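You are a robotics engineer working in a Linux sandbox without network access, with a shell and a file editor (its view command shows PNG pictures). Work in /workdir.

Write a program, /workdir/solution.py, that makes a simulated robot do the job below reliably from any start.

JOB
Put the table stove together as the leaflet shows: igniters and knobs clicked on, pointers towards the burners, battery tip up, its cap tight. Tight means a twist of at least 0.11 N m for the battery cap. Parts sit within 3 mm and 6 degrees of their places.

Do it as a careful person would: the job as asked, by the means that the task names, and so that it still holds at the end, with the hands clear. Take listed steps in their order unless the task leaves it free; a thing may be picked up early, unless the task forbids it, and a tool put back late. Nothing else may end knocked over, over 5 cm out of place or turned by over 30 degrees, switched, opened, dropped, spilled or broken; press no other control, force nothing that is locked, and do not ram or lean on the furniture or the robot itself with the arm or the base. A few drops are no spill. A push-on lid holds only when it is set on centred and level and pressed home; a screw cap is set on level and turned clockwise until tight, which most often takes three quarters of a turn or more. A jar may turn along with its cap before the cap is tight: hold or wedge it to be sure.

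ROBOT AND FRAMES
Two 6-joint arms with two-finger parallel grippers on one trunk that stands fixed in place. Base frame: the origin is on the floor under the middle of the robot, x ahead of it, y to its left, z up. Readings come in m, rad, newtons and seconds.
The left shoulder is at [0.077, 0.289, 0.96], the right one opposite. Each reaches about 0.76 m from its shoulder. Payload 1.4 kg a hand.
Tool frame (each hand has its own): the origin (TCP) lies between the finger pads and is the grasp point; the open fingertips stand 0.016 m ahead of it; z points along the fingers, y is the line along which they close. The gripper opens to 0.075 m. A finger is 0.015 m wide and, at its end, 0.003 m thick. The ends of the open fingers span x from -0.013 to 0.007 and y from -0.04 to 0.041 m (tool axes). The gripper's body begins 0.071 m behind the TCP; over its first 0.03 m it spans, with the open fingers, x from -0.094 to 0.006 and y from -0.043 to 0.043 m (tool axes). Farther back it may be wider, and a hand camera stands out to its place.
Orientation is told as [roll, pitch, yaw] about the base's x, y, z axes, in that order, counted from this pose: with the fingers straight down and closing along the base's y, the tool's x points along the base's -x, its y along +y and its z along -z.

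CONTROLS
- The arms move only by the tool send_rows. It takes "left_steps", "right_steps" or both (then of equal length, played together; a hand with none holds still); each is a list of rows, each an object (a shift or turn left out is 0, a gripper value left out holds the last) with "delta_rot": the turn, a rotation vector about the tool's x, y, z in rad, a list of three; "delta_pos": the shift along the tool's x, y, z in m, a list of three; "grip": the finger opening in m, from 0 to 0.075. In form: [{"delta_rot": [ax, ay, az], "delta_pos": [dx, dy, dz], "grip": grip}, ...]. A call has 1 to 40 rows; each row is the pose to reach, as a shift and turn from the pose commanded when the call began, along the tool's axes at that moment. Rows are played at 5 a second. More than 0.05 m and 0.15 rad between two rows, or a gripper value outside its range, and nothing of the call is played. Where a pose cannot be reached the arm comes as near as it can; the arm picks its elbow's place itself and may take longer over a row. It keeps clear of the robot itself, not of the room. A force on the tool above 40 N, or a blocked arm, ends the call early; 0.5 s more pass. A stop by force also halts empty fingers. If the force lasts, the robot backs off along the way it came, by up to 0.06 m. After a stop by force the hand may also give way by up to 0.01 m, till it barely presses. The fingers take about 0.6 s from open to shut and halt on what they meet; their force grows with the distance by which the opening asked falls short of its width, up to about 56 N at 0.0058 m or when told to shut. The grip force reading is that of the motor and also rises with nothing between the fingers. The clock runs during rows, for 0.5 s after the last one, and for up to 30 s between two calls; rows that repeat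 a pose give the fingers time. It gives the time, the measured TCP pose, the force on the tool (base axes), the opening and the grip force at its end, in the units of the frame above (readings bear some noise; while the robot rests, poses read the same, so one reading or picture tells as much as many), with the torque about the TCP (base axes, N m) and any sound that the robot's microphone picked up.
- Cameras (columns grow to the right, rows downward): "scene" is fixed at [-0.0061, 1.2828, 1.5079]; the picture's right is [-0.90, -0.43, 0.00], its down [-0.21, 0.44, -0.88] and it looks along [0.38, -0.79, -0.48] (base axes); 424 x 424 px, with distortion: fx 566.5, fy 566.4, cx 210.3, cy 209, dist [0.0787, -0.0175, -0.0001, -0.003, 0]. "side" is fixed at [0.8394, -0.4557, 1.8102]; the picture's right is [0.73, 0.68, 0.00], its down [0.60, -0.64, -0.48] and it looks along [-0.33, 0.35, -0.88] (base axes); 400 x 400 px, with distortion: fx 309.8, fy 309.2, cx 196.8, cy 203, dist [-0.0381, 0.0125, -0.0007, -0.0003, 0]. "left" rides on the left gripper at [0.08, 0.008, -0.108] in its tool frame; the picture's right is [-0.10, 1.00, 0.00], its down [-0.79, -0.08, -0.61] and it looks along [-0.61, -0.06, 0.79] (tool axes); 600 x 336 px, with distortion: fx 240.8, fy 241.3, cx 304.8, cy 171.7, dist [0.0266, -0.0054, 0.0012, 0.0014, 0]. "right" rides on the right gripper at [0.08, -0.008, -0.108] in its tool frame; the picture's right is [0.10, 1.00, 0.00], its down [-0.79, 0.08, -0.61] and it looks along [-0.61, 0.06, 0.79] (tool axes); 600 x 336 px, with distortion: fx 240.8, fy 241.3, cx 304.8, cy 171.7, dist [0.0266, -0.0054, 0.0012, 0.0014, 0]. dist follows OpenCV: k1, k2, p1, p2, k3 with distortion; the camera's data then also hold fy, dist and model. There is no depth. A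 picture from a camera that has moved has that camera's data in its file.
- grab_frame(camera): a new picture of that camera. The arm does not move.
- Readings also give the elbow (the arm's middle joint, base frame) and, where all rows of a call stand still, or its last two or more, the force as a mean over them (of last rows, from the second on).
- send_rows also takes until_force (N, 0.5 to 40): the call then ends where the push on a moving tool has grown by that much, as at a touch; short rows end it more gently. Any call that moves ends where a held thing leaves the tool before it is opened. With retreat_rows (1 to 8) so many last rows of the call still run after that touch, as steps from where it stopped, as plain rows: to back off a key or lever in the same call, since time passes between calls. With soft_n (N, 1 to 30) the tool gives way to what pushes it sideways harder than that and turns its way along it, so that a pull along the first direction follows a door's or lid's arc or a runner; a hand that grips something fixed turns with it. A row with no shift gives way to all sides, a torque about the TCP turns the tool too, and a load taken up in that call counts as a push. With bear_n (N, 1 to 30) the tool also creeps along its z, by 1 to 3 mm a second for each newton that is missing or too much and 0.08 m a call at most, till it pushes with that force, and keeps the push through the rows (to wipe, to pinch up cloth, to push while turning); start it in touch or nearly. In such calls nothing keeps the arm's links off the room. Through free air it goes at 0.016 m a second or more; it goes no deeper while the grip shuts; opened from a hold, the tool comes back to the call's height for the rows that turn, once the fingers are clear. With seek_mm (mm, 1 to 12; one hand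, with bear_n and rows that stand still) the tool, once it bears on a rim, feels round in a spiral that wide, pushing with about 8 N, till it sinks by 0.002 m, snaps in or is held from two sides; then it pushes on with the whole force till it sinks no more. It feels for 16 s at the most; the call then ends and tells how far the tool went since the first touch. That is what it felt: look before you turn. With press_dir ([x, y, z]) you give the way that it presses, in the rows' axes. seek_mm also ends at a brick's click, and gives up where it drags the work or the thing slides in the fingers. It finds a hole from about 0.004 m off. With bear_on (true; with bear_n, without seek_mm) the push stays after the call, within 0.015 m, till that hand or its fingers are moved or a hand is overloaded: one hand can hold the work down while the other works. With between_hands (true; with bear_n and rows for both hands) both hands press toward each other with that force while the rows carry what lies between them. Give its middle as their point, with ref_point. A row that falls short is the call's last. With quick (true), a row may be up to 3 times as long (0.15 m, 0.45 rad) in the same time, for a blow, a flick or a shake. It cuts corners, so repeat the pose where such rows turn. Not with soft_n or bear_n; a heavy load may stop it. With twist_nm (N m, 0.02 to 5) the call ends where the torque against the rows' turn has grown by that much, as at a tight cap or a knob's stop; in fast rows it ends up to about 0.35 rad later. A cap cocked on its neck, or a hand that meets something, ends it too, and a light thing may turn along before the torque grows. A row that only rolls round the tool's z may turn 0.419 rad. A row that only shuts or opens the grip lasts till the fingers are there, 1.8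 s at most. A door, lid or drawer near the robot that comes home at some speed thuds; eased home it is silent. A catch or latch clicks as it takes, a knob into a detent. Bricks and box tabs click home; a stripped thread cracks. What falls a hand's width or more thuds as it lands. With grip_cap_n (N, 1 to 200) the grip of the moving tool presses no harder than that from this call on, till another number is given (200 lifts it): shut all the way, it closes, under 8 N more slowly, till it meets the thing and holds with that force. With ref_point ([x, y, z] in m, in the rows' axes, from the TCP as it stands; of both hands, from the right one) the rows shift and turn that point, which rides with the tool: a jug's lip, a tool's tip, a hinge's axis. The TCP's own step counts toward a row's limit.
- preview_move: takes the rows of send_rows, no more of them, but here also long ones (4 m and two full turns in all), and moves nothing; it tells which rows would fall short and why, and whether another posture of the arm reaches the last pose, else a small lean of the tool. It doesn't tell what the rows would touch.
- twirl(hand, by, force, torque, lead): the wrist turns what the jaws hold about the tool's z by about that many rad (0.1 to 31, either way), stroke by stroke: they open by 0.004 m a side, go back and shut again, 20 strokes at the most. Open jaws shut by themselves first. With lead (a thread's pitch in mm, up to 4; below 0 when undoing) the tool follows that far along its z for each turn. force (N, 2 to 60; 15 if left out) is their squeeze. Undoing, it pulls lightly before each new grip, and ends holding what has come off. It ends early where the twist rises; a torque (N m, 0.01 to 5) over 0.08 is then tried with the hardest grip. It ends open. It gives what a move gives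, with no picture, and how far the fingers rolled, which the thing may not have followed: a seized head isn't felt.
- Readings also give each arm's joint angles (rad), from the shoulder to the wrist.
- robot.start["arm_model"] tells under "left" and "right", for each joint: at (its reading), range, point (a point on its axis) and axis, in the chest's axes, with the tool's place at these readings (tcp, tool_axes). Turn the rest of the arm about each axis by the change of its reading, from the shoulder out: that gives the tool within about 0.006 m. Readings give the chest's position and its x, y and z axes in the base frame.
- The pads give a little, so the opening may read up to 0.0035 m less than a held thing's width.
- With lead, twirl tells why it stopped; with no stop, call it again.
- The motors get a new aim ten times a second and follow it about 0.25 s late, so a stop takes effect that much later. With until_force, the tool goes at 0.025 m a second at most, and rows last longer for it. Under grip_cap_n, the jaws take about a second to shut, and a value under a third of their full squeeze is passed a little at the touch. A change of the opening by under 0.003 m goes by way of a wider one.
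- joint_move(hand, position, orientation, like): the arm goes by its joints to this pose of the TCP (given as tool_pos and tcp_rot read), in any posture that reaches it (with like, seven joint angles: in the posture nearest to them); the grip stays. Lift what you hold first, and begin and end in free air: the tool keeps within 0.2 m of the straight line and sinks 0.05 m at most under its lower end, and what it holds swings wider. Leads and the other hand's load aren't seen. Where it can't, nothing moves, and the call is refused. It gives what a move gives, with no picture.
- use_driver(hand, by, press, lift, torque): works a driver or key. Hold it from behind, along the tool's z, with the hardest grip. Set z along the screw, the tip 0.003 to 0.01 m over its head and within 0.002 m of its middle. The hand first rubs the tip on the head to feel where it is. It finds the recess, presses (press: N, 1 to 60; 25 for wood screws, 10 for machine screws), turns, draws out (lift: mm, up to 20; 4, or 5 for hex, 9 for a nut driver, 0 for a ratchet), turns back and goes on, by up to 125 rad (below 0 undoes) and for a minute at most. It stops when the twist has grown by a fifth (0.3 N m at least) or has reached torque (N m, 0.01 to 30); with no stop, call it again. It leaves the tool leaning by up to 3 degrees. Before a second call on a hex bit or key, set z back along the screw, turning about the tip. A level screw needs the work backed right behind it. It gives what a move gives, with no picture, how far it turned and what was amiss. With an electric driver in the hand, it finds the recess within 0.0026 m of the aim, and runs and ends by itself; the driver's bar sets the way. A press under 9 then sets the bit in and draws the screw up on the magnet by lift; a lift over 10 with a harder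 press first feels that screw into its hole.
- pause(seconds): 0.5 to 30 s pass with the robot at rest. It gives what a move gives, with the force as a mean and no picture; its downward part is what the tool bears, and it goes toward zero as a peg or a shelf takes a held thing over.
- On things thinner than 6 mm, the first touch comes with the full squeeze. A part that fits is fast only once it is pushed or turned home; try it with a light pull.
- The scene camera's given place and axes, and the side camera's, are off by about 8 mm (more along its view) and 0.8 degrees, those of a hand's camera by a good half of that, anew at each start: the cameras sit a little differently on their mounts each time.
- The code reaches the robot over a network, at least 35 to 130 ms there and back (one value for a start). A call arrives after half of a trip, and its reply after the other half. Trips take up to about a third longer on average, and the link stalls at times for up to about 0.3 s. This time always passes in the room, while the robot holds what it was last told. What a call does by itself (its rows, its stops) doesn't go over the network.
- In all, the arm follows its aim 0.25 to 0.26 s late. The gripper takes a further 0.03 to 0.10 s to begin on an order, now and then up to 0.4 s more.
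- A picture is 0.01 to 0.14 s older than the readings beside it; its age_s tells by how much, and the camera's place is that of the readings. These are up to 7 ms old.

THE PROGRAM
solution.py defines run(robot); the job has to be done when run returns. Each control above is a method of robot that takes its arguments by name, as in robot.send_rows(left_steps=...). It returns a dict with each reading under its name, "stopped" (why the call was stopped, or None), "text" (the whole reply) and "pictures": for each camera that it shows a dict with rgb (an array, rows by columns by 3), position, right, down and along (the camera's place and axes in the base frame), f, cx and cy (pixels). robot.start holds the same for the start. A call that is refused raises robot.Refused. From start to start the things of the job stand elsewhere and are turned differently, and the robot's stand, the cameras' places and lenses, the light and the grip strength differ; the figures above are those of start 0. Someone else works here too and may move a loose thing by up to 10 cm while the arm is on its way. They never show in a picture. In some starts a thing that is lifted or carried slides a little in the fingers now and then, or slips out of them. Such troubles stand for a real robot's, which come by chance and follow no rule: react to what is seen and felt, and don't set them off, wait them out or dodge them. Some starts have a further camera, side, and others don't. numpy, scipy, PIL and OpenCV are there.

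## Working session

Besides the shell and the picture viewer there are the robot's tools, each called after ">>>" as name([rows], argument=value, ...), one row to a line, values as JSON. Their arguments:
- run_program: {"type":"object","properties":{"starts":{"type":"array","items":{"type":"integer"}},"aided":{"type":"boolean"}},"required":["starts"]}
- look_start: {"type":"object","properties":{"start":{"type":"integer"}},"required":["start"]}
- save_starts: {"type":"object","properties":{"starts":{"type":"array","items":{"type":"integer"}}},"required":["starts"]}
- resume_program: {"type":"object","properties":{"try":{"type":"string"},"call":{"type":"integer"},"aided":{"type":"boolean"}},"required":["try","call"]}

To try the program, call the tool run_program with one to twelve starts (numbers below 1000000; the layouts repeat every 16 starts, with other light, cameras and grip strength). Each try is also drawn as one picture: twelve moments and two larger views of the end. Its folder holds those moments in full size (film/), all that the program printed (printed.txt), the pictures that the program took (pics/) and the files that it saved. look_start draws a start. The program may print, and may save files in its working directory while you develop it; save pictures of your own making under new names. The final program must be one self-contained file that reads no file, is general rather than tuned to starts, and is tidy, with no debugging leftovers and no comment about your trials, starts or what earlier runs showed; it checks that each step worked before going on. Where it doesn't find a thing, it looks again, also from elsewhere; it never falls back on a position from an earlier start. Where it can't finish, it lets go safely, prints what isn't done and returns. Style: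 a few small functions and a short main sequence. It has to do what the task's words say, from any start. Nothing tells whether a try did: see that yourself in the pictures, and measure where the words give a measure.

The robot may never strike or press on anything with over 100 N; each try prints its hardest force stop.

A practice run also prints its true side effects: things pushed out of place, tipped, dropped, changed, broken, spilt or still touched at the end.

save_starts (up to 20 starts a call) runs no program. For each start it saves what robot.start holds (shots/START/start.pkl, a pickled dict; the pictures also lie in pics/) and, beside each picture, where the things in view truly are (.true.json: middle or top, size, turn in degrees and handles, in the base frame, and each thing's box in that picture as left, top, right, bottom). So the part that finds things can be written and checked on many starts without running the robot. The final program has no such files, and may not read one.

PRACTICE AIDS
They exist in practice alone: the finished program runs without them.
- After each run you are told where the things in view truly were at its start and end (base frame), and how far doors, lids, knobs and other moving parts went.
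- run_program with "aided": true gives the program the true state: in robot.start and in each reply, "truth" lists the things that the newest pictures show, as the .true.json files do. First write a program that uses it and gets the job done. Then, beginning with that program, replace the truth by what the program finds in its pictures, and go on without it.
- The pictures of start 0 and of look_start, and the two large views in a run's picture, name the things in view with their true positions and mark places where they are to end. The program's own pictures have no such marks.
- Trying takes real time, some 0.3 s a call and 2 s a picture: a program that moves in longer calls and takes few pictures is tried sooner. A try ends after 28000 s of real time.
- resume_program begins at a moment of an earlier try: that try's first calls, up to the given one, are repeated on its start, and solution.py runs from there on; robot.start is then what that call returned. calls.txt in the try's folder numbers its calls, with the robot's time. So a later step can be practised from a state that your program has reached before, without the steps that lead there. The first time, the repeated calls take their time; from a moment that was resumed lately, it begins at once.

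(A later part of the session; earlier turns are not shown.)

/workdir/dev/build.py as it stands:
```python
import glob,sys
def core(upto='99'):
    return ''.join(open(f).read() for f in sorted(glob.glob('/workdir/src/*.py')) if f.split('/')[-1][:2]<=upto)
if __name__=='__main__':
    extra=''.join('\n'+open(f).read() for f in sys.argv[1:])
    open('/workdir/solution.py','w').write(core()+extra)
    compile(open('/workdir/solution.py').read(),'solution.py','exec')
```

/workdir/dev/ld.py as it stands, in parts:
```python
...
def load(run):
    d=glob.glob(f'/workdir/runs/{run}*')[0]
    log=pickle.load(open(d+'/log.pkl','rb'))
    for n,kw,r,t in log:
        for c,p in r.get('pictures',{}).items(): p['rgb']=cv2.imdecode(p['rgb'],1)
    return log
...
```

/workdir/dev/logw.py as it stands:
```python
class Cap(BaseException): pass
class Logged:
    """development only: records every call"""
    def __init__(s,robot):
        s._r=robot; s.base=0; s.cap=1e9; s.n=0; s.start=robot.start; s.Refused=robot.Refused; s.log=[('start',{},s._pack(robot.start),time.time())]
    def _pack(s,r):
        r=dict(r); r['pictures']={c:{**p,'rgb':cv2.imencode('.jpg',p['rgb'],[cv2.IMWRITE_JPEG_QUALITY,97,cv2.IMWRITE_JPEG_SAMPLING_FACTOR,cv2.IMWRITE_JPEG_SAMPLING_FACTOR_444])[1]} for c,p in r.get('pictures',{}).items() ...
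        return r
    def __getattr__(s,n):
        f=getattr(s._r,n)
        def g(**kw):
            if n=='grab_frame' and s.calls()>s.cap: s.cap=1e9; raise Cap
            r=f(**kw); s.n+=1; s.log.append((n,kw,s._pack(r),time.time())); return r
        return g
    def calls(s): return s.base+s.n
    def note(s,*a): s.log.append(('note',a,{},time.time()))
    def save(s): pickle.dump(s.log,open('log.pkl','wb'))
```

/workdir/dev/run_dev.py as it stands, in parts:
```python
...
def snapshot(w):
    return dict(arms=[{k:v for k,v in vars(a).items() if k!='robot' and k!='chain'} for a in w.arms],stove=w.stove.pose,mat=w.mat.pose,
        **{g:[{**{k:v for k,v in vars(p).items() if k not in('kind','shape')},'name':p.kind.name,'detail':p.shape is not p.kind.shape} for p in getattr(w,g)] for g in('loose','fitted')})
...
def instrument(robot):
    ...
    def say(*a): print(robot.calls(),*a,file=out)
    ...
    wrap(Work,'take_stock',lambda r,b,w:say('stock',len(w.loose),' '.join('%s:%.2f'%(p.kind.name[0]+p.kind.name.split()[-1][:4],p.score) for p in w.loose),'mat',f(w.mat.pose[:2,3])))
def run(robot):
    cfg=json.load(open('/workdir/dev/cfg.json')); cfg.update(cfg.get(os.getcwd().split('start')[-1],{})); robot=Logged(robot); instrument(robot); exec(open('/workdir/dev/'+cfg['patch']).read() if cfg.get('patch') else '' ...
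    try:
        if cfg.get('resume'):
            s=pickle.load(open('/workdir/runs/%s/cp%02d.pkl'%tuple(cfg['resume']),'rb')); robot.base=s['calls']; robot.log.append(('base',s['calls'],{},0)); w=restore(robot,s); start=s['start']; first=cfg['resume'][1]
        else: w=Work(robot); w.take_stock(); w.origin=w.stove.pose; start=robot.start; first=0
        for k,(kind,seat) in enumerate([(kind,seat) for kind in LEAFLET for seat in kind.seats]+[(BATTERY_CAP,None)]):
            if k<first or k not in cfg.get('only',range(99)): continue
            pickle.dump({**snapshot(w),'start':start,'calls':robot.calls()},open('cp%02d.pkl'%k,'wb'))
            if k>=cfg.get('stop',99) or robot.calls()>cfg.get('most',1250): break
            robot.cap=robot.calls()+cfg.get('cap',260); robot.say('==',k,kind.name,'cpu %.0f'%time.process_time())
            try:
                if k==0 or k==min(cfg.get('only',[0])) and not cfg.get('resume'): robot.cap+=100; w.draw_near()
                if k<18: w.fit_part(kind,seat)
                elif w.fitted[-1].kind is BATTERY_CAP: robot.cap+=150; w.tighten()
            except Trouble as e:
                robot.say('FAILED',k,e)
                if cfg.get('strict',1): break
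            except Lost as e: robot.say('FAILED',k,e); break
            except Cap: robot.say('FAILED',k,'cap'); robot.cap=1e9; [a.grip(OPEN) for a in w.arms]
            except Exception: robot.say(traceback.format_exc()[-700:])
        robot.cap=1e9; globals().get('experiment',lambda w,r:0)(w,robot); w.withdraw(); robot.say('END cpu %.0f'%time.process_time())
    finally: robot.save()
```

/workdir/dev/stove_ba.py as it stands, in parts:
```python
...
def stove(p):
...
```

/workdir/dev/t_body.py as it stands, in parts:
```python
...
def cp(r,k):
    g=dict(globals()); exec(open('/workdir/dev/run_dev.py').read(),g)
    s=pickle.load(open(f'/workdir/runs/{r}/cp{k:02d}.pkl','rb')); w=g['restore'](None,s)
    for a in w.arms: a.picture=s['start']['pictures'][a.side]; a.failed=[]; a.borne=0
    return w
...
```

```bash
cd /workdir; sed -n 1,115p src/60_scene.py | cut -c1-170 | sed -n 10,105p; cat dev/lk.py
```

```text
    return turns(UP, heading) @ turns(LEFT, -pitch) @ FINGERS_DOWN


def lifted(tools, by):
    return pose(UP * by) @ tools


def clearance(tools, gap, things, load=None):
    """For each tool pose, how far the hand and its load keep from the things, up to 50 mm."""
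    if len(tools) > 150:
        return np.concatenate([clearance(some, gap, things, load) for some in np.array_split(tools, len(tools) // 150 + 1)])
    points, room = hand_points(gap)
    if load is not None:
        carried = carry(load.in_hand, load.shape.points[::3])
        points, room = np.vstack([points, carried]), np.r_[room, np.zeros(len(carried))]
    gaps = np.full((len(tools), len(points)), 0.055)
    for thing in things:
        shape, local = thing.shape, inverse(thing.pose) @ tools
        close = np.flatnonzero(norm(local[:, :3, 3] - local[:, :3, 3].clip(*shape.box)) < 0.25)
        spots = carry(local[close], points)
        rows, columns = np.nonzero(((spots > shape.box[0] - 0.05) & (spots < shape.box[1] + 0.05)).all(-1))
        gaps[close[rows], columns] = np.minimum(gaps[close[rows], columns], shape.distance(spots[rows, columns]))
    return (gaps - room).min(-1).clip(None, 0.05)


def clearance_at(arm, joints, gap, things, load=None):
    """The same for a stack of joint angles, with the robot's body among the things."""
    return np.minimum(clearance(arm.tool_at(joints), gap, things, load), clearance(arm.chain.tool(joints), gap, [BODY], load) - 0.003)


def raised(arm, q, height):
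    """Joint angles that hold the tool at the height or above, as nearly over its place at q as the arm can."""
    tool = arm.tool_at(q)
    inward = unit((arm.chain.foot - tool[:3, 3]) * FLAT)
    options = [nudged(lifted(tool, max(height - tool[2, 3], 0)), np.r_[inward * pull, np.cross(UP, inward) * -lean], tool[:3, 3])
               for lean in (0, 0.15, 0.3, 0.5) for pull in (0, 0.01, -0.01, 0.02, -0.02, 0.04, -0.04, 0.06, 0.09)]
    joints = arm.joints_for(np.array(options))
    return next((q for q in joints if arm.chain.room(q) > 0.02), q)


def route(arm, goal, things, load=None):
    """The lowest path to the goal's joint angles that keeps clear of everything."""
    def slack(path):
        joints = np.vstack([np.linspace(a, b, int(norm(b - a) / 0.04) + 2) for a, b in zip([arm.q, *path], path)])
        places, gaps = arm.tool_at(joints)[:, :3, 3], clearance_at(arm, joints, arm.gap, things, load)
        wanted = [gaps[i] - 0.001 + 0.25 * norm(places - places[i]) for i in (0, -1)]
        return (gaps - np.minimum(np.minimum(*wanted), 0.04 if load else 0.025)).min()

    ends, tried = arm.tool_at(np.array([arm.q, goal]))[:, :3, 3], []
    level = max(ends[:, 2].max(), PLATE_Z + 0.04 if norm(ends[0] - ends[1]) > 0.12 else 0)
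    for lift in (None, 0, 0.02, 0.04, 0.07, 0.1, 0.14, 0.18)[int(ends[:, 2].min() < level - 0.04):]:
        path = [goal] if lift is None else [raised(arm, arm.q, level + lift), raised(arm, goal, level + lift), goal]
        tried.append((slack(path), path))
        if tried[-1][0] >= 0:
            break
    return max(tried, key=lambda entry: entry[0])[1]


def stations(arm, target, distance, things, headings, pitches):
    """Joint angles from which the camera has the target in the free part of its picture, and which of them are usable.

    The headings are counted from the arm's own; they and the pitches are in degrees.
    """
    away = target - arm.chain.foot
    tools = tool_facing(np.arctan2(away[1], away[0]) + headings * DEG, pitches * DEG)
    tools[:, :3, 3] = target - tools[:, :3, :3] @ (arm.mount[:3, 3] + distance * np.array([-0.36, 0, 0.93]))
    joints = arm.joints_for(tools)
    usable = arm.chain.room(joints) > 0.08
    usable[usable] = clearance_at(arm, joints[usable], OPEN, things) > 0.02
    return joints, usable


def vantage(arm, target, distance, things, heading, pitch):
    """Joint angles for a look at the target from about that distance, heading and pitch; or None."""
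    headings, pitches, best = np.arange(-90, 91, 15), np.arange(-25, 46, 5), (np.inf, None)
    for farther in (0, 0.04, 0.09):
        joints, usable = stations(arm, target, distance + farther, things, headings, pitches)
        cost = (abs(pitches - pitch)[:, None] + 0.25 * abs(headings - heading)).ravel() + 400 * farther
        eyes = (arm.tool_at(joints) @ arm.mount)[:, :3, 3]
        for thing in (*things, BODY):
            cost += 60 * thing.shape.hides(carry(inverse(thing.pose), eyes), carry(inverse(thing.pose), target))
        cost[~usable] = np.inf
        best = min(best, (cost.min(), joints[np.argmin(cost)]), key=lambda option: option[0])
    return best[1]


def covering_views(arms, places, stove, things, rng):
    """For each arm, joint angles for looks that between them show each of the places a few times from near."""
    options, shares = [], []
    for arm in arms:
        blank = arm.view(OPEN)
        for target in rng.permutation(places)[:70]:
            joints, usable = stations(arm, target, rng.uniform(0.25, 0.3), things, rng.uniform(-90, 90, 3), rng.uniform(-25, 40, 4))
            for q in joints[usable]:
                camera = arm.tool_at(q) @ arm.mount
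                shown = blank.shows(carry(blank.camera @ inverse(camera), places)) & in_sight(camera[:3, 3], places, [stove])
from dv import *
K={k.name:k.shape for k in LEAFLET}; K['stove']=STOVE
class Look:
    def __init__(s,pic): s.pic=pic; s.things=[]; s.tag=None; s.meta=None
    @property
    def view(s):
        pic={**s.pic,'rgb':cv2.imdecode(s.pic['rgb'],1)}
        if s.meta is None: return View(pic,camera_pose(pic))
        side,cam,tool,gap,grey=s.meta; v=View(pic,cam,grey); mask_hand(v,tool,gap); v.side,v.tool,v.gap=side,tool,gap; return v
def rawlog(run): return pickle.load(open(glob.glob(f'/workdir/runs/{run}*')[0]+'/log.pkl','rb'))
def looks(run):
    out={}; k=0
    for n,kw,r,t in rawlog(run)[1:]:
        if n=='base': k=kw
        elif n!='note':
            k+=1
            if n=='grab_frame': kp=k; out[k]=Look(list(r['pictures'].values())[0])
        elif kw[0]=='look':
            L=out[kp]; L.meta=kw[1:6]; things,L.tag=kw[6:8]
            L.things=[(a,T) for a,T in L.things if not(len(things)==1 and a==things[0][0] and norm(T[:3,3]-things[0][1][:3,3])<0.02)]+things
    return out
def crop(L,size=300,half=75,dots=True,at=(0,0,0.012)):
    v=L.view; k=size/2/half; c=v.pixel(carry(v.tool,at)) if hasattr(v,'tool') else np.array([305,205.])
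    im=cv2.warpAffine(v.rgb,np.array([[-k,0,size/2+k*c[0]],[0,-k,size/2+k*c[1]]]),(size,size),flags=cv2.INTER_CUBIC)
    if dots and L.things:
        for u in size/2-k*(v.pixel(edges_in(v,[Th(K[a],T) for a,T in L.things]).points)-c): cv2.circle(im,tuple(np.round(u*16).astype(int)),13,(255,0,255),-1,cv2.LINE_AA,4)
    return im
if __name__=='__main__':
    ims=[];lab=[]; half=int(os.environ.get('H',100)); size=int(os.environ.get('S',400))
    for spec in sys.argv[1:]:
        run,ks=spec.split(':'); A=looks(run)
        for r in ks.split(','):
            lo,hi=(r.split('-')*2)[:2]
            for k in A:
                if int(lo)<=k<=int(hi):
                    ims.append(crop(A[k],size,half,not os.environ.get('RAW')) if half else overlay(A[k].view,[Th(K[a],T) for a,T in A[k].things if not os.environ.get('RAW')],1)[::-1,::-1]); lab.append(k)
    sheet(ims,min(len(ims),1600//size if half else 3),'v/a.png',1,lab)
```

```bash
cd /workdir; python - <<'E'
s=open('dev/run_dev.py').read()
head=s[:s.index('def run(robot):')]
open('dev/run_main.py','w').write(head+'''main=run
def run(robot):
    robot=Logged(robot); instrument(robot); plain=attempt; count=[-2]
    def traced(r,name,step):
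        w=getattr(step,'func',step).__self__; k=count[0]; count[0]+=1
        if 'hands clear' in name: robot.cap=1e9; ok=plain(r,name,step); robot.say('END cpu %.0f'%time.process_time()); return ok
        if k==-1: w.origin=w.stove.pose
        if k>=0:
            pickle.dump({**snapshot(w),'start':robot.start,'calls':robot.calls()},open('cp%02d.pkl'%k,'wb')); robot.say('==',k,name.replace('fit the ',''),'cpu %.0f'%time.process_time())
        robot.cap=min(robot.calls()+650,1550)
        try: ok=plain(r,name,step)
        except Cap: ok=False; robot.cap=1e9; robot.say('FAILED',k,'cap'); return False
        except Exception: ok=False; robot.say(traceback.format_exc()[-700:])
        if not ok: robot.say('FAILED',k,name)
        return ok
    globals()['attempt']=traced
    try: main(robot)
    finally: robot.save()
''')
E
python dev/build.py dev/logw.py dev/run_main.py && grep -n "open(" solution.py; cat dev/sm.py; cp -r src src_027
cd dev; cat > t_main.py <<'E'
import os,sys; os.makedirs('/tmp/x',exist_ok=True); os.chdir('/tmp/x'); sys.path.insert(0,'/workdir/dev')
import pickle
g={}; exec(open('/workdir/solution.py').read(),g)
s=pickle.load(open('/workdir/runs/026_start1152/cp00.pkl','rb'))
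class R:
    class Refused(Exception): pass
    start=s['start']
    def joint_move(self,**k): raise R.Refused('x')
    def send_rows(self,**k): raise R.Refused('x')
    def grab_frame(self,**k): raise R.Refused('x')
g['run'](R()); print(open('trace.txt').read())
E
python t_main.py
```

```text
1925:    def save(s): pickle.dump(s.log,open('log.pkl','wb'))
1941:    out=open('trace.txt','w',buffering=1); f=lambda v,k=1e3:' '.join('%.1f'%x for x in np.ravel(v)*k)
1993:            pickle.dump({**snapshot(w),'start':robot.start,'calls':robot.calls()},open('cp%02d.pkl'%k,'wb')); robot.say('==',k,name.replace('fit the ',''),'cpu %.0f'%time.process_time())
import sys,glob,re,collections
for d in sorted(glob.glob('/workdir/runs/%s*/trace.txt'%sys.argv[1])):
    s=int(d.split('start')[1].split('/')[0]); L=open(d).read().split('\n'); parts=collections.OrderedDict(); k=None; stock=''
    for l in L:
        m=re.match(r'(\d+) == (\d+)',l)
        if m: k=int(m[2]); parts[k]=[l]
        elif k is not None: parts[k].append(l)
        elif ' stock ' in l: stock=l.split()[2]
    print('##',s,'L%d'%(s%16),'stock',stock,[l for l in L if 'END' in l])
    for k,ls in parts.items():
        tr=[re.sub(r'^\d+ TROUBLE \w+ (the |it )?','',l)[:int(sys.argv[2]) if len(sys.argv)>2 else 32] for l in ls if 'TROUBLE' in l and ' fit_part' not in l and ' go ' not in l or 'TROUBLE go' in l]
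        tr+=['sitsF' for l in ls if 'sits False' in l]+['EXC '+l[-80:] for l in ls if 'Error' in l]+['insF' for l in ls if 'inspect False' in l]+['leg' for l in ls if re.search('plan .* False',l)][:1]
        if tr: print('  ',k,'FAIL' if any('FAILED' in l for l in ls) else 'ok',', '.join('%s x%d'%x if x[1]>1 else x[0] for x in collections.Counter(tr).items()))
Could not find the stove and its parts: x.
Not done: find the stove and its parts, bring the stove within reach, fit the large spill ring, fit the small spill ring, fit the igniter, fit the igniter, fit the large burner base, fit the small burner base, fit the large flame ring, fit the small flame ring, fit the large burner cap, fit the small burner cap, fit the large pan support, fit the small pan support, fit the knob collar, fit the knob collar, fit the knob, fit the knob, fit the battery, fit the battery cap, tighten the battery cap
Could not take the hands clear: x.
0 FAILED -2 find the stove and its parts
0 END cpu 1
```

>>> run_program(starts=[1163,1171,1172,1173,1178,1179,1180])

```text
start 1163: the program ran to its end; ended at 3891 s after 1552 calls; force stops 1, the hardest at 40 N; side effects: none; picture: runs/027_start1163/film.png
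truly, at the start (base frame, m): table stove body middle [0.624, -0.074, 0.788], turned 86.0 degrees; large spill ring middle [0.703, 0.22, 0.756], turned -90.0 degrees; large burner base middle [0.578, 0.18, 0.761], turned -90.0 degrees; large flame ring middle [0.556, 0.3, 0.756], turned 134.0 degrees; large burner cap middle [0.525, 0.437, 0.757], turned 65.0 degrees; large pan support middle [0.701, 0.396, 0.778], turned -81.0 degrees; knob collar middle [0.417, 0.251, 0.752], turned 20.0 degrees; small spill ring middle [0.682, -0.41, 0.756], turned -118.0 degrees; small burner base middle [0.557, -0.378, 0.761], turned -85.0 degrees; small flame ring middle [0.532, -0.596, 0.754], turned 168.0 degrees; small burner cap middle [0.411, -0.506, 0.752], turned 103.0 degrees; small pan support middle [0.71, -0.581, 0.778], turned 98.0 degrees; knob collar middle [0.408, -0.388, 0.75], turned -12.0 degrees; battery middle [0.407, -0.276, 0.765], turned 30.0 degrees; igniter middle [0.47, 0.325, 0.762], turned -162.0 degrees; control knob middle [0.505, 0.157, 0.761], turned 167.0 degrees
truly, at the end (base frame, m): table stove body middle [0.546, -0.07, 0.788], turned 76.0 degrees; large spill ring middle [0.503, -0.159, 0.811], turned -146.0 degrees; large burner base middle [0.504, -0.158, 0.819], turned -105.0 degrees; large flame ring middle [0.504, -0.158, 0.832], turned 149.0 degrees; large burner cap middle [0.505, -0.159, 0.839], turned -158.0 degrees; large pan support middle [0.504, -0.159, 0.833], turned 164.0 degrees; knob collar middle [0.653, 0.001, 0.809], turned 1.0 degrees; small spill ring middle [0.549, 0.027, 0.811], turned -86.0 degrees; small burner base middle [0.549, 0.027, 0.819], turned -129.0 degrees; small flame ring middle [0.548,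 0.027, 0.832], turned -100.0 degrees; small burner cap middle [0.548, 0.027, 0.839], turned 136.0 degrees; small pan support middle [0.549, 0.028, 0.833], turned 166.0 degrees; knob collar middle [0.609, -0.183, 0.809], turned 20.0 degrees; battery middle [0.63, -0.091, 0.797], turned 2.0 degrees; igniter middle [0.539, -0.166, 0.83], turned 94.0 degrees; control knob middle [0.653, 0.002, 0.825], turned 71.0 degrees
Not done: fit the battery, fit the battery cap, tighten the battery cap

start 1171: the program ran to its end; ended at 1763 s after 783 calls; force stops 0; side effects: none; picture: runs/027_start1171/film.png
truly, at the start (base frame, m): table stove body middle [0.472, 0.023, 0.788], turned -90.0 degrees; large spill ring middle [0.55, 0.313, 0.756], turned -90.0 degrees; large burner base middle [0.257, 0.195, 0.755], turned -155.0 degrees; large flame ring middle [0.419, 0.367, 0.756], turned -90.0 degrees; large burner cap middle [0.348, 0.534, 0.757], turned 49.0 degrees; large pan support middle [0.534, 0.468, 0.778], turned -90.0 degrees; knob collar middle [0.413, 0.261, 0.754], turned 158.0 degrees; small spill ring middle [0.553, -0.267, 0.756], turned -90.0 degrees; small burner base middle [0.4, -0.236, 0.761], turned 107.0 degrees; small flame ring middle [0.357, -0.34, 0.756], turned -93.0 degrees; small burner cap middle [0.397, -0.453, 0.757], turned 32.0 degrees; small pan support middle [0.557, -0.421, 0.778], turned -6.0 degrees; knob collar middle [0.32, -0.457, 0.754], turned -29.0 degrees; battery middle [0.295, -0.368, 0.775], turned 39.0 degrees; igniter middle [0.327, -0.156, 0.762], turned -172.0 degrees; control knob middle [0.315, 0.458, 0.761], turned 167.0 degrees
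truly, at the end (base frame, m): table stove body middle [0.447, 0.023, 0.788], turned -90.0 degrees; large spill ring middle [0.468, 0.117, 0.811], turned -116.0 degrees; large burner base middle [0.467, 0.118, 0.819], turned 48.0 degrees; large flame ring middle [0.468, 0.119, 0.832], turned 166.0 degrees; large burner cap middle [0.468, 0.119, 0.839], turned 169.0 degrees; large pan support middle [0.469, 0.118, 0.833], turned -180.0 degrees; knob collar middle [0.359, 0.117, 0.809], turned 145.0 degrees; small spill ring middle [0.469, -0.072, 0.811], turned -121.0 degrees; small burner base middle [0.469, -0.073, 0.819], turned 125.0 degrees; small flame ring middle [0.47, -0.073, 0.832], turned -120.0 degrees; small burner cap middle [0.47, -0.073, 0.839], turned -103.0 degrees; small pan support middle [0.469, -0.073, 0.833], turned 90.0 degrees; knob collar middle [0.361, -0.074, 0.809], turned 31.0 degrees; battery middle [0.36, 0.022, 0.797], turned 145.0 degrees; igniter middle [0.439, -0.073, 0.83], turned 84.0 degrees; control knob middle [0.359, 0.117, 0.825], turned -90.0 degrees

start 1172: the program ran to its end; ended at 2900 s after 1188 calls; force stops 0; side effects: none; picture: runs/027_start1172/film.png
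truly, at the start (base frame, m): table stove body middle [0.524, -0.07, 0.788], turned -90.0 degrees; large spill ring middle [0.603, 0.22, 0.756], turned -90.0 degrees; large burner base middle [0.466, 0.384, 0.761], turned 95.0 degrees; large flame ring middle [0.473, 0.275, 0.756], turned -90.0 degrees; large burner cap middle [0.351, 0.364, 0.757], turned 59.0 degrees; large pan support middle [0.588, 0.375, 0.778], turned -90.0 degrees; knob collar middle [0.315, 0.114, 0.752], turned -79.0 degrees; small spill ring middle [0.701, -0.382, 0.754], turned -86.0 degrees; small burner base middle [0.368, -0.239, 0.761], turned 8.0 degrees; small flame ring middle [0.357, -0.156, 0.756], turned 125.0 degrees; small burner cap middle [0.436, -0.563, 0.757], turned -143.0 degrees; small pan support middle [0.564, -0.579, 0.778], turned 78.0 degrees; knob collar middle [0.408, -0.363, 0.754], turned 20.0 degrees; battery middle [0.703, -0.244, 0.765], turned 34.0 degrees; igniter middle [0.406, 0.178, 0.762], turned 162.0 degrees; control knob middle [0.328, 0.177, 0.761], turned 120.0 degrees
truly, at the end (base frame, m): table stove body middle [0.481, -0.072, 0.788], turned -89.0 degrees; large spill ring middle [0.501, 0.023, 0.811], turned -122.0 degrees; large burner base middle [0.501, 0.023, 0.819], turned 20.0 degrees; large flame ring middle [0.501, 0.022, 0.832], turned 180.0 degrees; large burner cap middle [0.502, 0.022, 0.839], turned -33.0 degrees; large pan support middle [0.502, 0.022, 0.833], turned -180.0 degrees; knob collar middle [0.393, 0.022, 0.809], turned 176.0 degrees; small spill ring middle [0.504, -0.166, 0.811], turned -87.0 degrees; small burner base middle [0.504, -0.167, 0.819], turned 24.0 degrees; small flame ring middle [0.504,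 -0.166, 0.832], turned 142.0 degrees; small burner cap middle [0.504, -0.166, 0.839], turned -67.0 degrees; small pan support middle [0.505, -0.166, 0.833], turned -178.0 degrees; knob collar middle [0.395, -0.169, 0.809], turned 110.0 degrees; battery middle [0.394, -0.073, 0.797], turned 9.0 degrees; igniter middle [0.473, -0.167, 0.83], turned 58.0 degrees; control knob middle [0.392, 0.022, 0.825], turned -89.0 degrees

start 1173: the program ran to its end; ended at 3209 s after 895 calls; force stops 0; side effects: none; picture: runs/027_start1173/film.png
truly, at the start (base frame, m): table stove body middle [0.574, -0.02, 0.788], turned -90.0 degrees; large spill ring middle [0.645, 0.3, 0.756], turned 94.0 degrees; large burner base middle [0.358, 0.105, 0.755], turned -54.0 degrees; large flame ring middle [0.511, 0.293, 0.756], turned -23.0 degrees; large burner cap middle [0.417, 0.444, 0.757], turned -110.0 degrees; large pan support middle [0.632, 0.491, 0.778], turned 48.0 degrees; knob collar middle [0.388, 0.355, 0.754], turned 146.0 degrees; small spill ring middle [0.653, -0.31, 0.756], turned -90.0 degrees; small burner base middle [0.512, -0.379, 0.761], turned 102.0 degrees; small flame ring middle [0.375, -0.373, 0.756], turned -110.0 degrees; small burner cap middle [0.445, -0.502, 0.757], turned 19.0 degrees; small pan support middle [0.638, -0.465, 0.778], turned -90.0 degrees; knob collar middle [0.366, -0.192, 0.752], turned -48.0 degrees; battery middle [0.365, -0.085, 0.765], turned -58.0 degrees; igniter middle [0.358, 0.294, 0.746], turned -89.0 degrees; control knob middle [0.476, 0.219, 0.761], turned -16.0 degrees
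truly, at the end (base frame, m): table stove body middle [0.529, -0.018, 0.788], turned -92.0 degrees; large spill ring middle [0.553, 0.076, 0.811], turned 61.0 degrees; large burner base middle [0.358, 0.105, 0.755], turned -54.0 degrees; large flame ring middle [0.51, 0.293, 0.756], turned -23.0 degrees; large burner cap middle [0.416, 0.444, 0.757], turned -110.0 degrees; large pan support middle [0.631, 0.491, 0.778], turned 48.0 degrees; knob collar middle [0.387, 0.355, 0.754], turned 146.0 degrees; small spill ring middle [0.548, -0.113, 0.811], turned -74.0 degrees; small burner base middle [0.511, -0.379, 0.761], turned 102.0 degrees; small flame ring middle [0.374, -0.373, 0.756], turned -110.0 degrees; small burner cap middle [0.444, -0.502, 0.757], turned 19.0 degrees; small pan support middle [0.637, -0.465, 0.778], turned -90.0 degrees; knob collar middle [0.365, -0.192, 0.752], turned -48.0 degrees; battery middle [0.365, -0.085, 0.765], turned -58.0 degrees; igniter middle [0.515, 0.078, 0.83], turned 169.0 degrees; control knob middle [0.475, 0.219, 0.761], turned -16.0 degrees
Not done: fit the igniter, fit the large burner base, fit the small burner base, fit the large flame ring, fit the small flame ring, fit the large burner cap, fit the small burner cap, fit the large pan support, fit the small pan support, fit the knob collar, fit the knob collar, fit the knob, fit the knob, fit the battery, fit the battery cap, tighten the battery cap

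start 1178: the program ran to its end; ended at 1907 s after 824 calls; force stops 0; side effects: none; picture: runs/027_start1178/film.png
truly, at the start (base frame, m): table stove body middle [0.424, -0.12, 0.788], turned -90.0 degrees; large spill ring middle [0.503, 0.17, 0.756], turned -90.0 degrees; large burner base middle [0.378, 0.13, 0.761], turned -90.0 degrees; large flame ring middle [0.373, 0.225, 0.756], turned -90.0 degrees; large burner cap middle [0.242, 0.344, 0.757], turned -132.0 degrees; large pan support middle [0.467, 0.394, 0.778], turned -78.0 degrees; knob collar middle [0.231, 0.256, 0.754], turned -50.0 degrees; small spill ring middle [0.503, -0.41, 0.756], turned -90.0 degrees; small burner base middle [0.309, -0.508, 0.761], turned -96.0 degrees; small flame ring middle [0.363, -0.361, 0.756], turned 91.0 degrees; small burner cap middle [0.33, -0.653, 0.752], turned -16.0 degrees; small pan support middle [0.491, -0.615, 0.778], turned 68.0 degrees; knob collar middle [0.234, -0.482, 0.754], turned 28.0 degrees; battery middle [0.193, -0.131, 0.765], turned -71.0 degrees; igniter middle [0.321, 0.124, 0.762], turned 176.0 degrees; control knob middle [0.209, 0.19, 0.756], turned 83.0 degrees
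truly, at the end (base frame, m): table stove body middle [0.44, -0.102, 0.788], turned -95.0 degrees; large spill ring middle [0.468, -0.01, 0.811], turned -123.0 degrees; large burner base middle [0.469, -0.009, 0.819], turned -136.0 degrees; large flame ring middle [0.469, -0.009, 0.832], turned -46.0 degrees; large burner cap middle [0.469, -0.009, 0.839], turned 46.0 degrees; large pan support middle [0.469, -0.01, 0.833], turned 175.0 degrees; knob collar middle [0.362, 0.0, 0.809], turned -124.0 degrees; small spill ring middle [0.453, -0.199, 0.811], turned -83.0 degrees; small burner base middle [0.452, -0.199, 0.819], turned -68.0 degrees; small flame ring middle [0.452, -0.199, 0.832], turned 75.0 degrees; small burner cap middle [0.452, -0.199, 0.839], turned 7.0 degrees; small pan support middle [0.453, -0.199, 0.833], turned 175.0 degrees; knob collar middle [0.345, -0.19, 0.809], turned 117.0 degrees; battery middle [0.354, -0.095, 0.797], turned 33.0 degrees; igniter middle [0.432, -0.006, 0.83], turned 145.0 degrees; control knob middle [0.345, -0.189, 0.825], turned -94.0 degrees

start 1179: the program ran to its end; ended at 2800 s after 1263 calls; force stops 0; side effects: none; picture: runs/027_start1179/film.png
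truly, at the start (base frame, m): table stove body middle [0.624, -0.074, 0.788], turned 86.0 degrees; large spill ring middle [0.703, 0.22, 0.756], turned -90.0 degrees; large burner base middle [0.578, 0.18, 0.761], turned -90.0 degrees; large flame ring middle [0.556, 0.3, 0.756], turned 134.0 degrees; large burner cap middle [0.525, 0.437, 0.757], turned 65.0 degrees; large pan support middle [0.701, 0.396, 0.778], turned -81.0 degrees; knob collar middle [0.417, 0.251, 0.752], turned 20.0 degrees; small spill ring middle [0.682, -0.41, 0.756], turned -118.0 degrees; small burner base middle [0.557, -0.378, 0.761], turned -85.0 degrees; small flame ring middle [0.532, -0.596, 0.754], turned 168.0 degrees; small burner cap middle [0.411, -0.506, 0.752], turned 103.0 degrees; small pan support middle [0.71, -0.581, 0.778], turned 98.0 degrees; knob collar middle [0.408, -0.388, 0.75], turned -12.0 degrees; battery middle [0.407, -0.276, 0.765], turned 30.0 degrees; igniter middle [0.47, 0.325, 0.762], turned -162.0 degrees; control knob middle [0.505, 0.157, 0.761], turned 167.0 degrees
truly, at the end (base frame, m): table stove body middle [0.548, -0.07, 0.788], turned 80.0 degrees; large spill ring middle [0.511, -0.16, 0.811], turned -133.0 degrees; large burner base middle [0.511, -0.16, 0.819], turned -101.0 degrees; large flame ring middle [0.511, -0.16, 0.832], turned 119.0 degrees; large burner cap middle [0.511, -0.16, 0.839], turned 40.0 degrees; large pan support middle [0.511, -0.161, 0.833], turned 169.0 degrees; knob collar middle [0.651, 0.008, 0.809], turned 21.0 degrees; small spill ring middle [0.545, 0.027, 0.811], turned -98.0 degrees; small burner base middle [0.545, 0.027, 0.819], turned -21.0 degrees; small flame ring middle [0.544, 0.027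, 0.832], turned -98.0 degrees; small burner cap middle [0.544, 0.027, 0.839], turned 124.0 degrees; small pan support middle [0.546, 0.028, 0.833], turned 170.0 degrees; knob collar middle [0.617, -0.179, 0.809], turned -20.0 degrees; battery middle [0.633, -0.085, 0.797], turned -99.0 degrees; igniter middle [0.574, 0.022, 0.83], turned -142.0 degrees; control knob middle [0.651, 0.008, 0.825], turned 81.0 degrees

start 1180: the program ran to its end; ended at 1666 s after 747 calls; force stops 0; side effects: none; picture: runs/027_start1180/film.png
truly, at the start (base frame, m): table stove body middle [0.491, -0.115, 0.788], turned -98.0 degrees; large spill ring middle [0.646, 0.191, 0.755], turned -97.0 degrees; large burner base middle [0.289, 0.053, 0.761], turned 112.0 degrees; large flame ring middle [0.328, 0.289, 0.756], turned 76.0 degrees; large burner cap middle [0.398, 0.377, 0.757], turned -154.0 degrees; large pan support middle [0.532, 0.363, 0.778], turned 0.0 degrees; knob collar middle [0.317, 0.199, 0.754], turned -36.0 degrees; small spill ring middle [0.553, -0.41, 0.756], turned -90.0 degrees; small burner base middle [0.335, -0.62, 0.761], turned -86.0 degrees; small flame ring middle [0.408, -0.643, 0.755], turned 161.0 degrees; small burner cap middle [0.362, -0.539, 0.757], turned -107.0 degrees; small pan support middle [0.522, -0.583, 0.778], turned 1.0 degrees; knob collar middle [0.268, -0.515, 0.753], turned 108.0 degrees; battery middle [0.345, -0.373, 0.775], turned -11.0 degrees; igniter middle [0.495, 0.186, 0.762], turned 35.0 degrees; control knob middle [0.403, 0.303, 0.761], turned -21.0 degrees
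truly, at the end (base frame, m): table stove body middle [0.491, -0.115, 0.788], turned -98.0 degrees; large spill ring middle [0.526, -0.024, 0.811], turned -120.0 degrees; large burner base middle [0.526, -0.024, 0.819], turned 73.0 degrees; large flame ring middle [0.526, -0.024, 0.832], turned 113.0 degrees; large burner cap middle [0.526, -0.024, 0.839], turned -148.0 degrees; large pan support middle [0.526, -0.025, 0.833], turned -98.0 degrees; knob collar middle [0.418, -0.01, 0.809], turned -114.0 degrees; small spill ring middle [0.499, -0.213, 0.811], turned -70.0 degrees; small burner base middle [0.5, -0.213, 0.819], turned -34.0 degrees; small flame ring middle [0.5, -0.213, 0.832], turned -149.0 degrees; small burner cap middle [0.5, -0.213, 0.839], turned 124.0 degrees; small pan support middle [0.499, -0.212, 0.833], turned 82.0 degrees; knob collar middle [0.393, -0.198, 0.809], turned -138.0 degrees; battery middle [0.405, -0.104, 0.797], turned -19.0 degrees; igniter middle [0.488, -0.019, 0.83], turned 41.0 degrees; control knob middle [0.418, -0.009, 0.825], turned -98.0 degrees
```

```bash
cd /workdir; python dev/sm.py 027; for s in 1163 1171 1172 1173 1178 1179 1180; do echo "$s: $(grep ' == ' runs/027_start$s/trace.txt | awk '{printf "%s:%s ",$3,$1}') $(grep -E 'screwed|END' runs/027_start$s/trace.txt | tr '\n' ';')"; done
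```

```text
## 1163 L11 stock 18 ['1552 END cpu 1096']
   2 ok insF
   3 ok has been moved x2, arm was stopped: stopped in row  x2, insF x6, leg
   4 ok grasp missed it
   5 ok has been moved x2
   8 ok is out of reach x2
   13 ok sitsF
   14 ok leg
   15 ok leg
   16 FAIL leg
## 1171 L3 stock 18 ['783 END cpu 212']
## 1172 L4 stock 18 ['1188 END cpu 660']
   9 ok has been moved x2
   16 ok has been moved x2, insF x6, leg
## 1173 L5 stock 18 ['895 END cpu 1282']
   2 ok insF, leg
   3 FAIL parts lie in the stove's way x8, has been moved x2, insF x2, leg
## 1178 L10 stock 18 ['824 END cpu 313']
   3 ok leg
   15 ok sitsF, leg
## 1179 L11 stock 18 ['1263 END cpu 265']
   2 ok has been moved x2, leg
   6 ok arm was stopped: stopped in row  x2
   14 ok leg
   15 ok leg
   16 ok is out of reach x8
   17 ok leg
## 1180 L12 stock 18 ['747 END cpu 182']
   12 ok sitsF
1163: 0:130 1:162 2:195 3:249 4:752 5:904 6:942 7:969 8:1006 9:1155 10:1185 11:1233 12:1266 13:1295 14:1416 15:1454 16:1521  1552 END cpu 1096;
1171: 0:70 1:107 2:135 3:218 4:245 5:278 6:312 7:342 8:369 9:401 10:469 11:498 12:529 13:557 14:586 15:613 16:643 17:669 18:696  781  screwed True right 135;783 END cpu 212;
1172: 0:70 1:101 2:130 3:163 4:209 5:237 6:272 7:302 8:338 9:370 10:414 11:443 12:480 13:509 14:535 15:563 16:592 17:1076 18:1103  1186  screwed True left 135;1188 END cpu 660;
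1173: 0:70 1:112 2:150 3:239  895 END cpu 1282;
1178: 0:72 1:105 2:151 3:178 4:249 5:287 6:316 7:346 8:378 9:430 10:459 11:489 12:530 13:558 14:585 15:619 16:676 17:709 18:739  822  screwed True right 135;824 END cpu 313;
1179: 0:129 1:175 2:219 3:270 4:332 5:394 6:431 7:480 8:524 9:554 10:593 11:621 12:658 13:687 14:715 15:747 16:832 17:978 18:1037  1179  screwed False right 45;1261  screwed True right 60;1263 END cpu 265;
1180: 0:72 1:104 2:132 3:163 4:192 5:222 6:249 7:279 8:305 9:337 10:380 11:410 12:441 13:506 14:532 15:562 16:595 17:621 18:667  745  screwed True right 135;747 END cpu 182;
```

```bash
cd /workdir; sed -n '/== 2 /,$p' runs/027_start1173/trace.txt | grep -vE '  (stove|appr|push|ease|load|send)' | cut -c1-170 | head -90
```

```text
150 == 2 igniter cpu 75
150   plan left 8.5 True
161  inspect False 0.30 moved 0.0 0.0 0.0 at 377.4 -70.8 752.1 tilt 41
161   plan left 22.3 False
165  inspect True 0.45 moved -0.9 -0.5 2.2 at 384.4 282.5 748.6 tilt 90
165   plan left 11.6 False
169   recheck 0.52 sur 0.9 step -0.0 -0.0 -1.2 
171   recheck 0.53 sur 1.1 step 0.0 -0.1 -1.0 
174   recheck 0.39 sur 0.5 step 0.0 0.3 -0.0 
176  picked left z 746.5 pitch 50 gap 10.8
192   plan left 2.3 True
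196  inspect True 0.45 moved 0.3 0.6 -1.5 at 476.2 10.0 804.6 tilt 0
196   plan left 2.4 True
199   recheck 0.56 sur 0.3 step -0.2 -0.2 -0.3 
201   recheck 0.63 sur 0.3 step -0.0 -0.2 -0.1 
203   recheck 0.59 sur 0.4 step -0.1 -0.2 -0.1 
205  picked left z 804.2 pitch -20 gap 10.7
239  sits True
239 == 3 igniter cpu 161
288  search 1 ['0.30 392.1 314.0 752.2']
288   plan left 23.1 False
299  inspect False 0.30 moved 0.0 0.0 0.0 at 392.0 301.5 752.2 tilt 90
304  inspect True 0.62 moved -1.9 0.3 0.1 at 407.5 -6.9 748.6 tilt 0
308   recheck 0.74 sur 1.1 step 0.4 -0.7 0.2 
310   recheck 0.66 sur 1.0 step 0.2 -0.5 0.1 
312   recheck 0.68 sur 0.6 step 0.1 -0.3 -0.2 
314  picked left z 748.6 pitch -10 gap 31.6
323  way clear -45.0 0.0 0.0
343  drag left -45.0 0.0 0.0 got -45.6 4.6 0.0 gap 23.0 pitch 60
347  refind -44.6 4.9 yaw -1.3 from origin -44.6 4.9 -1.3
396  search 2 ['0.53 719.3 -99.2 762.1']
396   plan left inf True
405  inspect True 0.56 moved 2.5 -0.1 0.4 at 721.8 -99.4 750.0 tilt 0
410  inspect True 0.45 moved -0.2 -0.6 2.0 at 487.6 205.2 749.0 tilt 0
414  inspect True 0.46 moved -0.2 -0.4 0.3 at 487.5 204.8 749.3 tilt 0
418  inspect True 0.45 moved -0.5 -0.4 0.4 at 486.9 204.4 749.8 tilt 0
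422  inspect True 0.45 moved 0.5 0.3 -0.2 at 487.4 204.7 749.5 tilt 0
426  inspect True 0.46 moved -0.2 -0.1 -0.0 at 487.2 204.7 749.5 tilt 0
430  inspect True 0.45 moved -0.1 0.3 0.3 at 487.1 205.0 749.9 tilt 0
434  inspect True 0.41 moved -0.5 -1.5 -0.6 at 486.7 203.4 749.3 tilt 0
438  inspect True 0.47 moved 0.7 1.7 0.1 at 487.3 205.1 749.4 tilt 0
442  inspect True 0.40 moved -0.6 -1.6 0.1 at 486.7 203.4 749.5 tilt 0
446  inspect True 0.46 moved 0.8 1.9 -0.2 at 487.5 205.3 749.3 tilt 0
450  inspect True 0.46 moved -0.2 -0.6 -0.2 at 487.3 204.7 749.0 tilt 0
454  inspect True 0.44 moved 0.1 0.5 0.4 at 487.4 205.2 749.4 tilt 0
458  inspect True 0.41 moved -0.9 -2.1 -0.2 at 486.4 203.0 749.2 tilt 0
462  inspect True 0.44 moved 0.7 1.8 0.4 at 487.1 204.8 749.6 tilt 0
466  inspect True 0.46 moved 0.2 -0.3 -0.0 at 487.3 204.5 749.6 tilt 0
470  inspect True 0.40 moved -0.7 -1.3 0.3 at 486.6 203.2 749.9 tilt 0
474  inspect True 0.45 moved 0.7 1.7 -0.3 at 487.3 204.9 749.5 tilt 0
478  inspect True 0.38 moved -0.2 -1.1 0.1 at 487.1 203.9 749.7 tilt 0
482  inspect True 0.44 moved 0.4 1.3 -0.3 at 487.5 205.2 749.4 tilt 0
486  inspect True 0.39 moved -0.8 -2.4 -0.1 at 486.7 202.8 749.3 tilt 0
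486 TROUBLE clear_the_way parts lie in the stove's way
486 TROUBLE move_stove parts lie in the stove's way
486   plan left inf True
495  inspect True 0.55 moved -1.0 -0.0 0.7 at 720.8 -99.4 750.7 tilt 0
500  inspect True 0.38 moved 0.3 1.0 0.2 at 486.9 203.8 749.5 tilt 0
504  inspect True 0.40 moved 0.0 -0.3 -0.1 at 487.0 203.5 749.4 tilt 0
508  inspect True 0.38 moved 0.2 0.5 -0.1 at 487.2 203.9 749.3 tilt 0
512  inspect True 0.44 moved 0.2 0.8 0.4 at 487.4 204.7 749.7 tilt 0
516  inspect True 0.40 moved -0.3 -1.2 -0.2 at 487.0 203.6 749.5 tilt 0
520  inspect True 0.42 moved 0.4 1.3 0.3 at 487.4 204.9 749.8 tilt 0
524  inspect True 0.40 moved -0.7 -1.8 0.1 at 486.7 203.2 750.0 tilt 0
528  inspect True 0.38 moved 0.4 0.6 -0.2 at 487.1 203.8 749.8 tilt 0
532  inspect True 0.43 moved 0.2 0.9 0.2 at 487.3 204.7 749.9 tilt 0
536  inspect True 0.39 moved -0.5 -1.6 -0.2 at 486.8 203.1 749.7 tilt 0
540  inspect True 0.45 moved 0.9 2.1 -0.3 at 487.7 205.2 749.4 tilt 0
544  inspect True 0.40 moved -0.7 -2.2 -1.2 at 487.0 203.0 748.2 tilt 0
548  inspect True 0.38 moved -0.8 0.2 1.7 at 486.3 203.2 750.0 tilt 0
552  inspect True 0.45 moved 1.2 1.8 -0.4 at 487.4 205.0 749.6 tilt 0
556  inspect True 0.40 moved -0.4 -1.6 0.1 at 487.1 203.4 749.7 tilt 0
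560  inspect True 0.38 moved 0.0 0.3 -0.3 at 487.1 203.7 749.4 tilt 0
564  inspect True 0.40 moved -0.4 -0.6 0.6 at 486.8 203.1 750.0 tilt 0
568  inspect True 0.38 moved -0.1 0.0 -0.1 at 486.7 203.1 750.0 tilt 0
572  inspect True 0.39 moved 0.1 -0.1 0.2 at 486.8 203.1 750.1 tilt 0
576  inspect True 0.39 moved 0.1 0.2 -0.4 at 486.9 203.3 749.8 tilt 0
576 TROUBLE clear_the_way parts lie in the stove's way
576 TROUBLE move_stove parts lie in the stove's way
576   plan left inf True
586  inspect True 0.56 moved 2.3 0.4 -1.3 at 723.0 -99.0 749.4 tilt 0
591  inspect True 0.38 moved 0.1 0.5 -0.1 at 487.0 203.8 749.7 tilt 0
595  inspect True 0.43 moved 0.6 1.1 -0.1 at 487.7 204.8 749.6 tilt 0
599  inspect True 0.37 moved -0.7 -1.3 0.5 at 487.0 203.6 750.1 tilt 0
603  inspect True 0.44 moved 0.4 1.2 -0.2 at 487.4 204.7 749.8 tilt 0
607  inspect True 0.39 moved -0.3 -1.4 0.2 at 487.0 203.3 750.0 tilt 0
611  inspect True 0.38 moved 0.3 0.6 -0.5 at 487.3 203.9 749.5 tilt 0
615  inspect True 0.44 moved 0.4 1.2 0.1 at 487.6 205.1 749.7 tilt 0
619  inspect True 0.39 moved -1.6 -2.6 -0.7 at 486.0 202.5 749.0 tilt 0
623  inspect True 0.39 moved 1.0 0.8 1.8 at 487.0 203.2 750.8 tilt 0
```

```bash
cd /workdir; sed -n '/== 16 /,/== 17/p' runs/027_start1172/trace.txt | grep -vE '  (stove|appr|push|ease|load|send)' | cut -c1-170 | head -60; echo; sed -n '/== 16 /,$p' runs/027_start1179/trace.txt | grep -vE '  (stove|appr|push|ease|load|send|recheck)' | cut -c1-170 | head -70
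```

```text
592 == 16 battery cpu 150
592   plan right 25.8 False
595  inspect True 0.44 moved 0.9 1.8 -0.5 at 683.0 -255.9 748.5 tilt 49
595   plan right 27.4 False
598   recheck 0.48 sur 1.0 step -0.2 1.0 -0.3 
600   recheck 0.53 sur 1.8 step 1.2 0.6 -1.0 
605 TROUBLE recheck it has been moved
605 TROUBLE pick it has been moved
605   plan right 30.7 False
615  inspect False 0.44 moved 0.0 0.0 0.0 at 684.1 -254.3 747.5 tilt 49
665  search 1 ['0.28 691.1 -289.0 771.9']
665   plan right 6.2 True
675  inspect False 0.28 moved 0.0 0.0 0.0 at 685.8 -270.9 756.3 tilt 50
675  way clear -45.0 0.0 0.0
695  drag right -45.0 0.0 0.0 got -45.7 -2.7 0.0 gap 22.6 pitch 59
699  refind -42.5 0.5 yaw 1.1 from origin -42.5 0.5 1.1
749  search 2 ['0.36 696.3 -270.9 748.5']
749   plan right 62.1 False
759  inspect True 0.25 moved 3.6 -0.7 -1.1 at 682.0 -254.8 748.6 tilt 93
759   plan left inf True
759   plan left inf True
769  inspect False 0.25 moved 0.0 0.0 0.0 at 682.0 -254.8 748.6 tilt 93
819  search 3 ['0.37 698.7 -270.8 747.8']
819   plan left inf True
829  inspect False 0.37 moved 0.0 0.0 0.0 at 680.2 -254.8 749.5 tilt 94
879  search 4 ['0.34 697.4 -271.1 746.7']
879   plan left inf True
889  inspect False 0.34 moved 0.0 0.0 0.0 at 679.5 -254.5 748.5 tilt 94
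939  search 5 ['0.35 695.6 -274.5 749.6']
939   plan right 62.4 False
942  inspect True 0.33 moved 6.5 6.0 -3.7 at 688.5 -248.2 742.9 tilt 83
942   plan left inf True
942   plan left inf True
946  inspect True 0.34 moved 2.8 0.6 -3.0 at 691.2 -247.9 739.3 tilt 82
946   plan left inf True
946   plan left inf True
956  inspect False 0.34 moved 0.0 0.0 0.0 at 691.2 -247.9 739.3 tilt 82
1006  search 6 ['0.33 697.0 -273.4 749.4']
1006   plan right 54.9 False
1016  inspect True 0.27 moved 3.0 1.8 -1.3 at 683.9 -253.0 748.0 tilt 90
1016   plan right 64.1 False
1019   recheck 0.37 sur 1.6 step 1.1 0.4 -1.4 
1021   recheck 0.41 sur 2.0 step 0.9 -0.3 -1.4 
1025   recheck 0.44 sur 1.4 step 0.7 -0.2 -0.7 
1029   recheck 0.45 sur 1.0 step 0.3 -0.1 -0.5 
1032  picked right z 744.9 pitch -110 gap 11.8
1043   plan left 7.2 True
1048  inspect True 0.56 moved -0.5 -4.1 -8.1 at 399.2 135.8 754.2 tilt 91
1048   plan left 12.5 True
1051   recheck 0.82 sur 0.8 step -0.3 -0.7 -0.5 
1053   recheck 0.79 sur 0.7 step -0.2 -0.2 -0.4 
1055   recheck 0.80 sur 0.4 step -0.1 -0.0 -0.3 
1060   recheck 0.81 sur 0.9 step -0.1 -0.4 0.0 
1062  picked left z 752.7 pitch -60 gap 12.6
1076  sits True 0.68 -0.3 0.2 -0.5 tilt 0.9 yaw 0.0
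1076 == 17 battery cap cpu 647

832 == 16 battery cpu 204
832   plan right 3.5 True
837  inspect True 0.49 moved -5.0 -2.2 -4.4 at 403.6 -290.9 738.5 tilt 0
837   plan right 3.5 True
846  picked right z 738.3 pitch -35 gap 12.7
848 TROUBLE approach it is out of reach
848 TROUBLE place it is out of reach
858   plan right 4.6 True
862  inspect True 0.70 moved -2.1 -0.1 -0.9 at 585.3 -85.8 803.9 tilt 0
862   plan right 4.6 True
872  picked right z 803.8 pitch -38 gap 12.7
874 TROUBLE approach it is out of reach
874 TROUBLE place it is out of reach
883   plan right 7.3 True
887  inspect True 0.76 moved -0.5 -1.0 -0.7 at 587.0 -87.4 803.8 tilt 0
887   plan right 7.3 True
896  picked right z 803.9 pitch -35 gap 12.6
898 TROUBLE approach it is out of reach
898 TROUBLE place it is out of reach
915   plan right 8.4 True
919  inspect True 0.74 moved -0.2 -0.7 -2.4 at 586.0 -87.0 804.1 tilt 0
919   plan right 8.4 True
934  picked right z 803.9 pitch -38 gap 12.5
936 TROUBLE approach it is out of reach
936 TROUBLE place it is out of reach
947   plan right 9.8 True
951  inspect True 0.74 moved -1.3 0.5 -0.3 at 627.2 -251.8 804.9 tilt 0
951   plan right 9.8 True
964  picked right z 803.4 pitch -48 gap 12.5
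978  sits True 0.90 -0.6 0.0 -0.4 tilt 0.4 yaw 0.0
978 == 17 battery cap cpu 236
978   plan left 7.1 False
983  inspect True 0.68 moved 4.0 7.8 -1.9 at 445.6 366.7 750.1 tilt 0
983   plan left 7.3 False
995  picked left z 750.1 pitch -10 gap 31.6
1005   plan right 2.7 True
1010  inspect True 0.66 moved -2.1 -1.6 1.1 at 462.6 158.2 749.9 tilt 0
1010   plan right 2.6 True
1021  picked right z 749.1 pitch -40 gap 31.8
1037  sits True 0.71 0.8 0.1 0.1 tilt 1.2 yaw 0.0
1037 == 18 tighten the battery cap cpu 254
1042   thread 6.6 right
1049   thread 6.5 right
1059   thread 6.4 right
1069   thread 6.0 right
1079   thread 5.8 right
1086   thread 5.6 right
1096   thread 5.3 right
1106   thread 5.1 right
1114   thread 4.8 right
1122   thread 4.6 right
1130   thread 4.2 right
1138   thread 4.0 right
1145   thread 3.8 right
1155   thread 3.5 right
1165   thread 3.4 right
1175   thread 3.2 right
1179  screwed False right 45
1186   thread 3.3 right
1197   thread 3.1 right
1207   thread 2.8 right
1216   thread 2.5 right
1226   thread 2.2 right
1234   thread 1.9 right
1244   thread 1.5 right
1253   thread 1.2 right
1261  screwed True right 60
1263 END cpu 265
```

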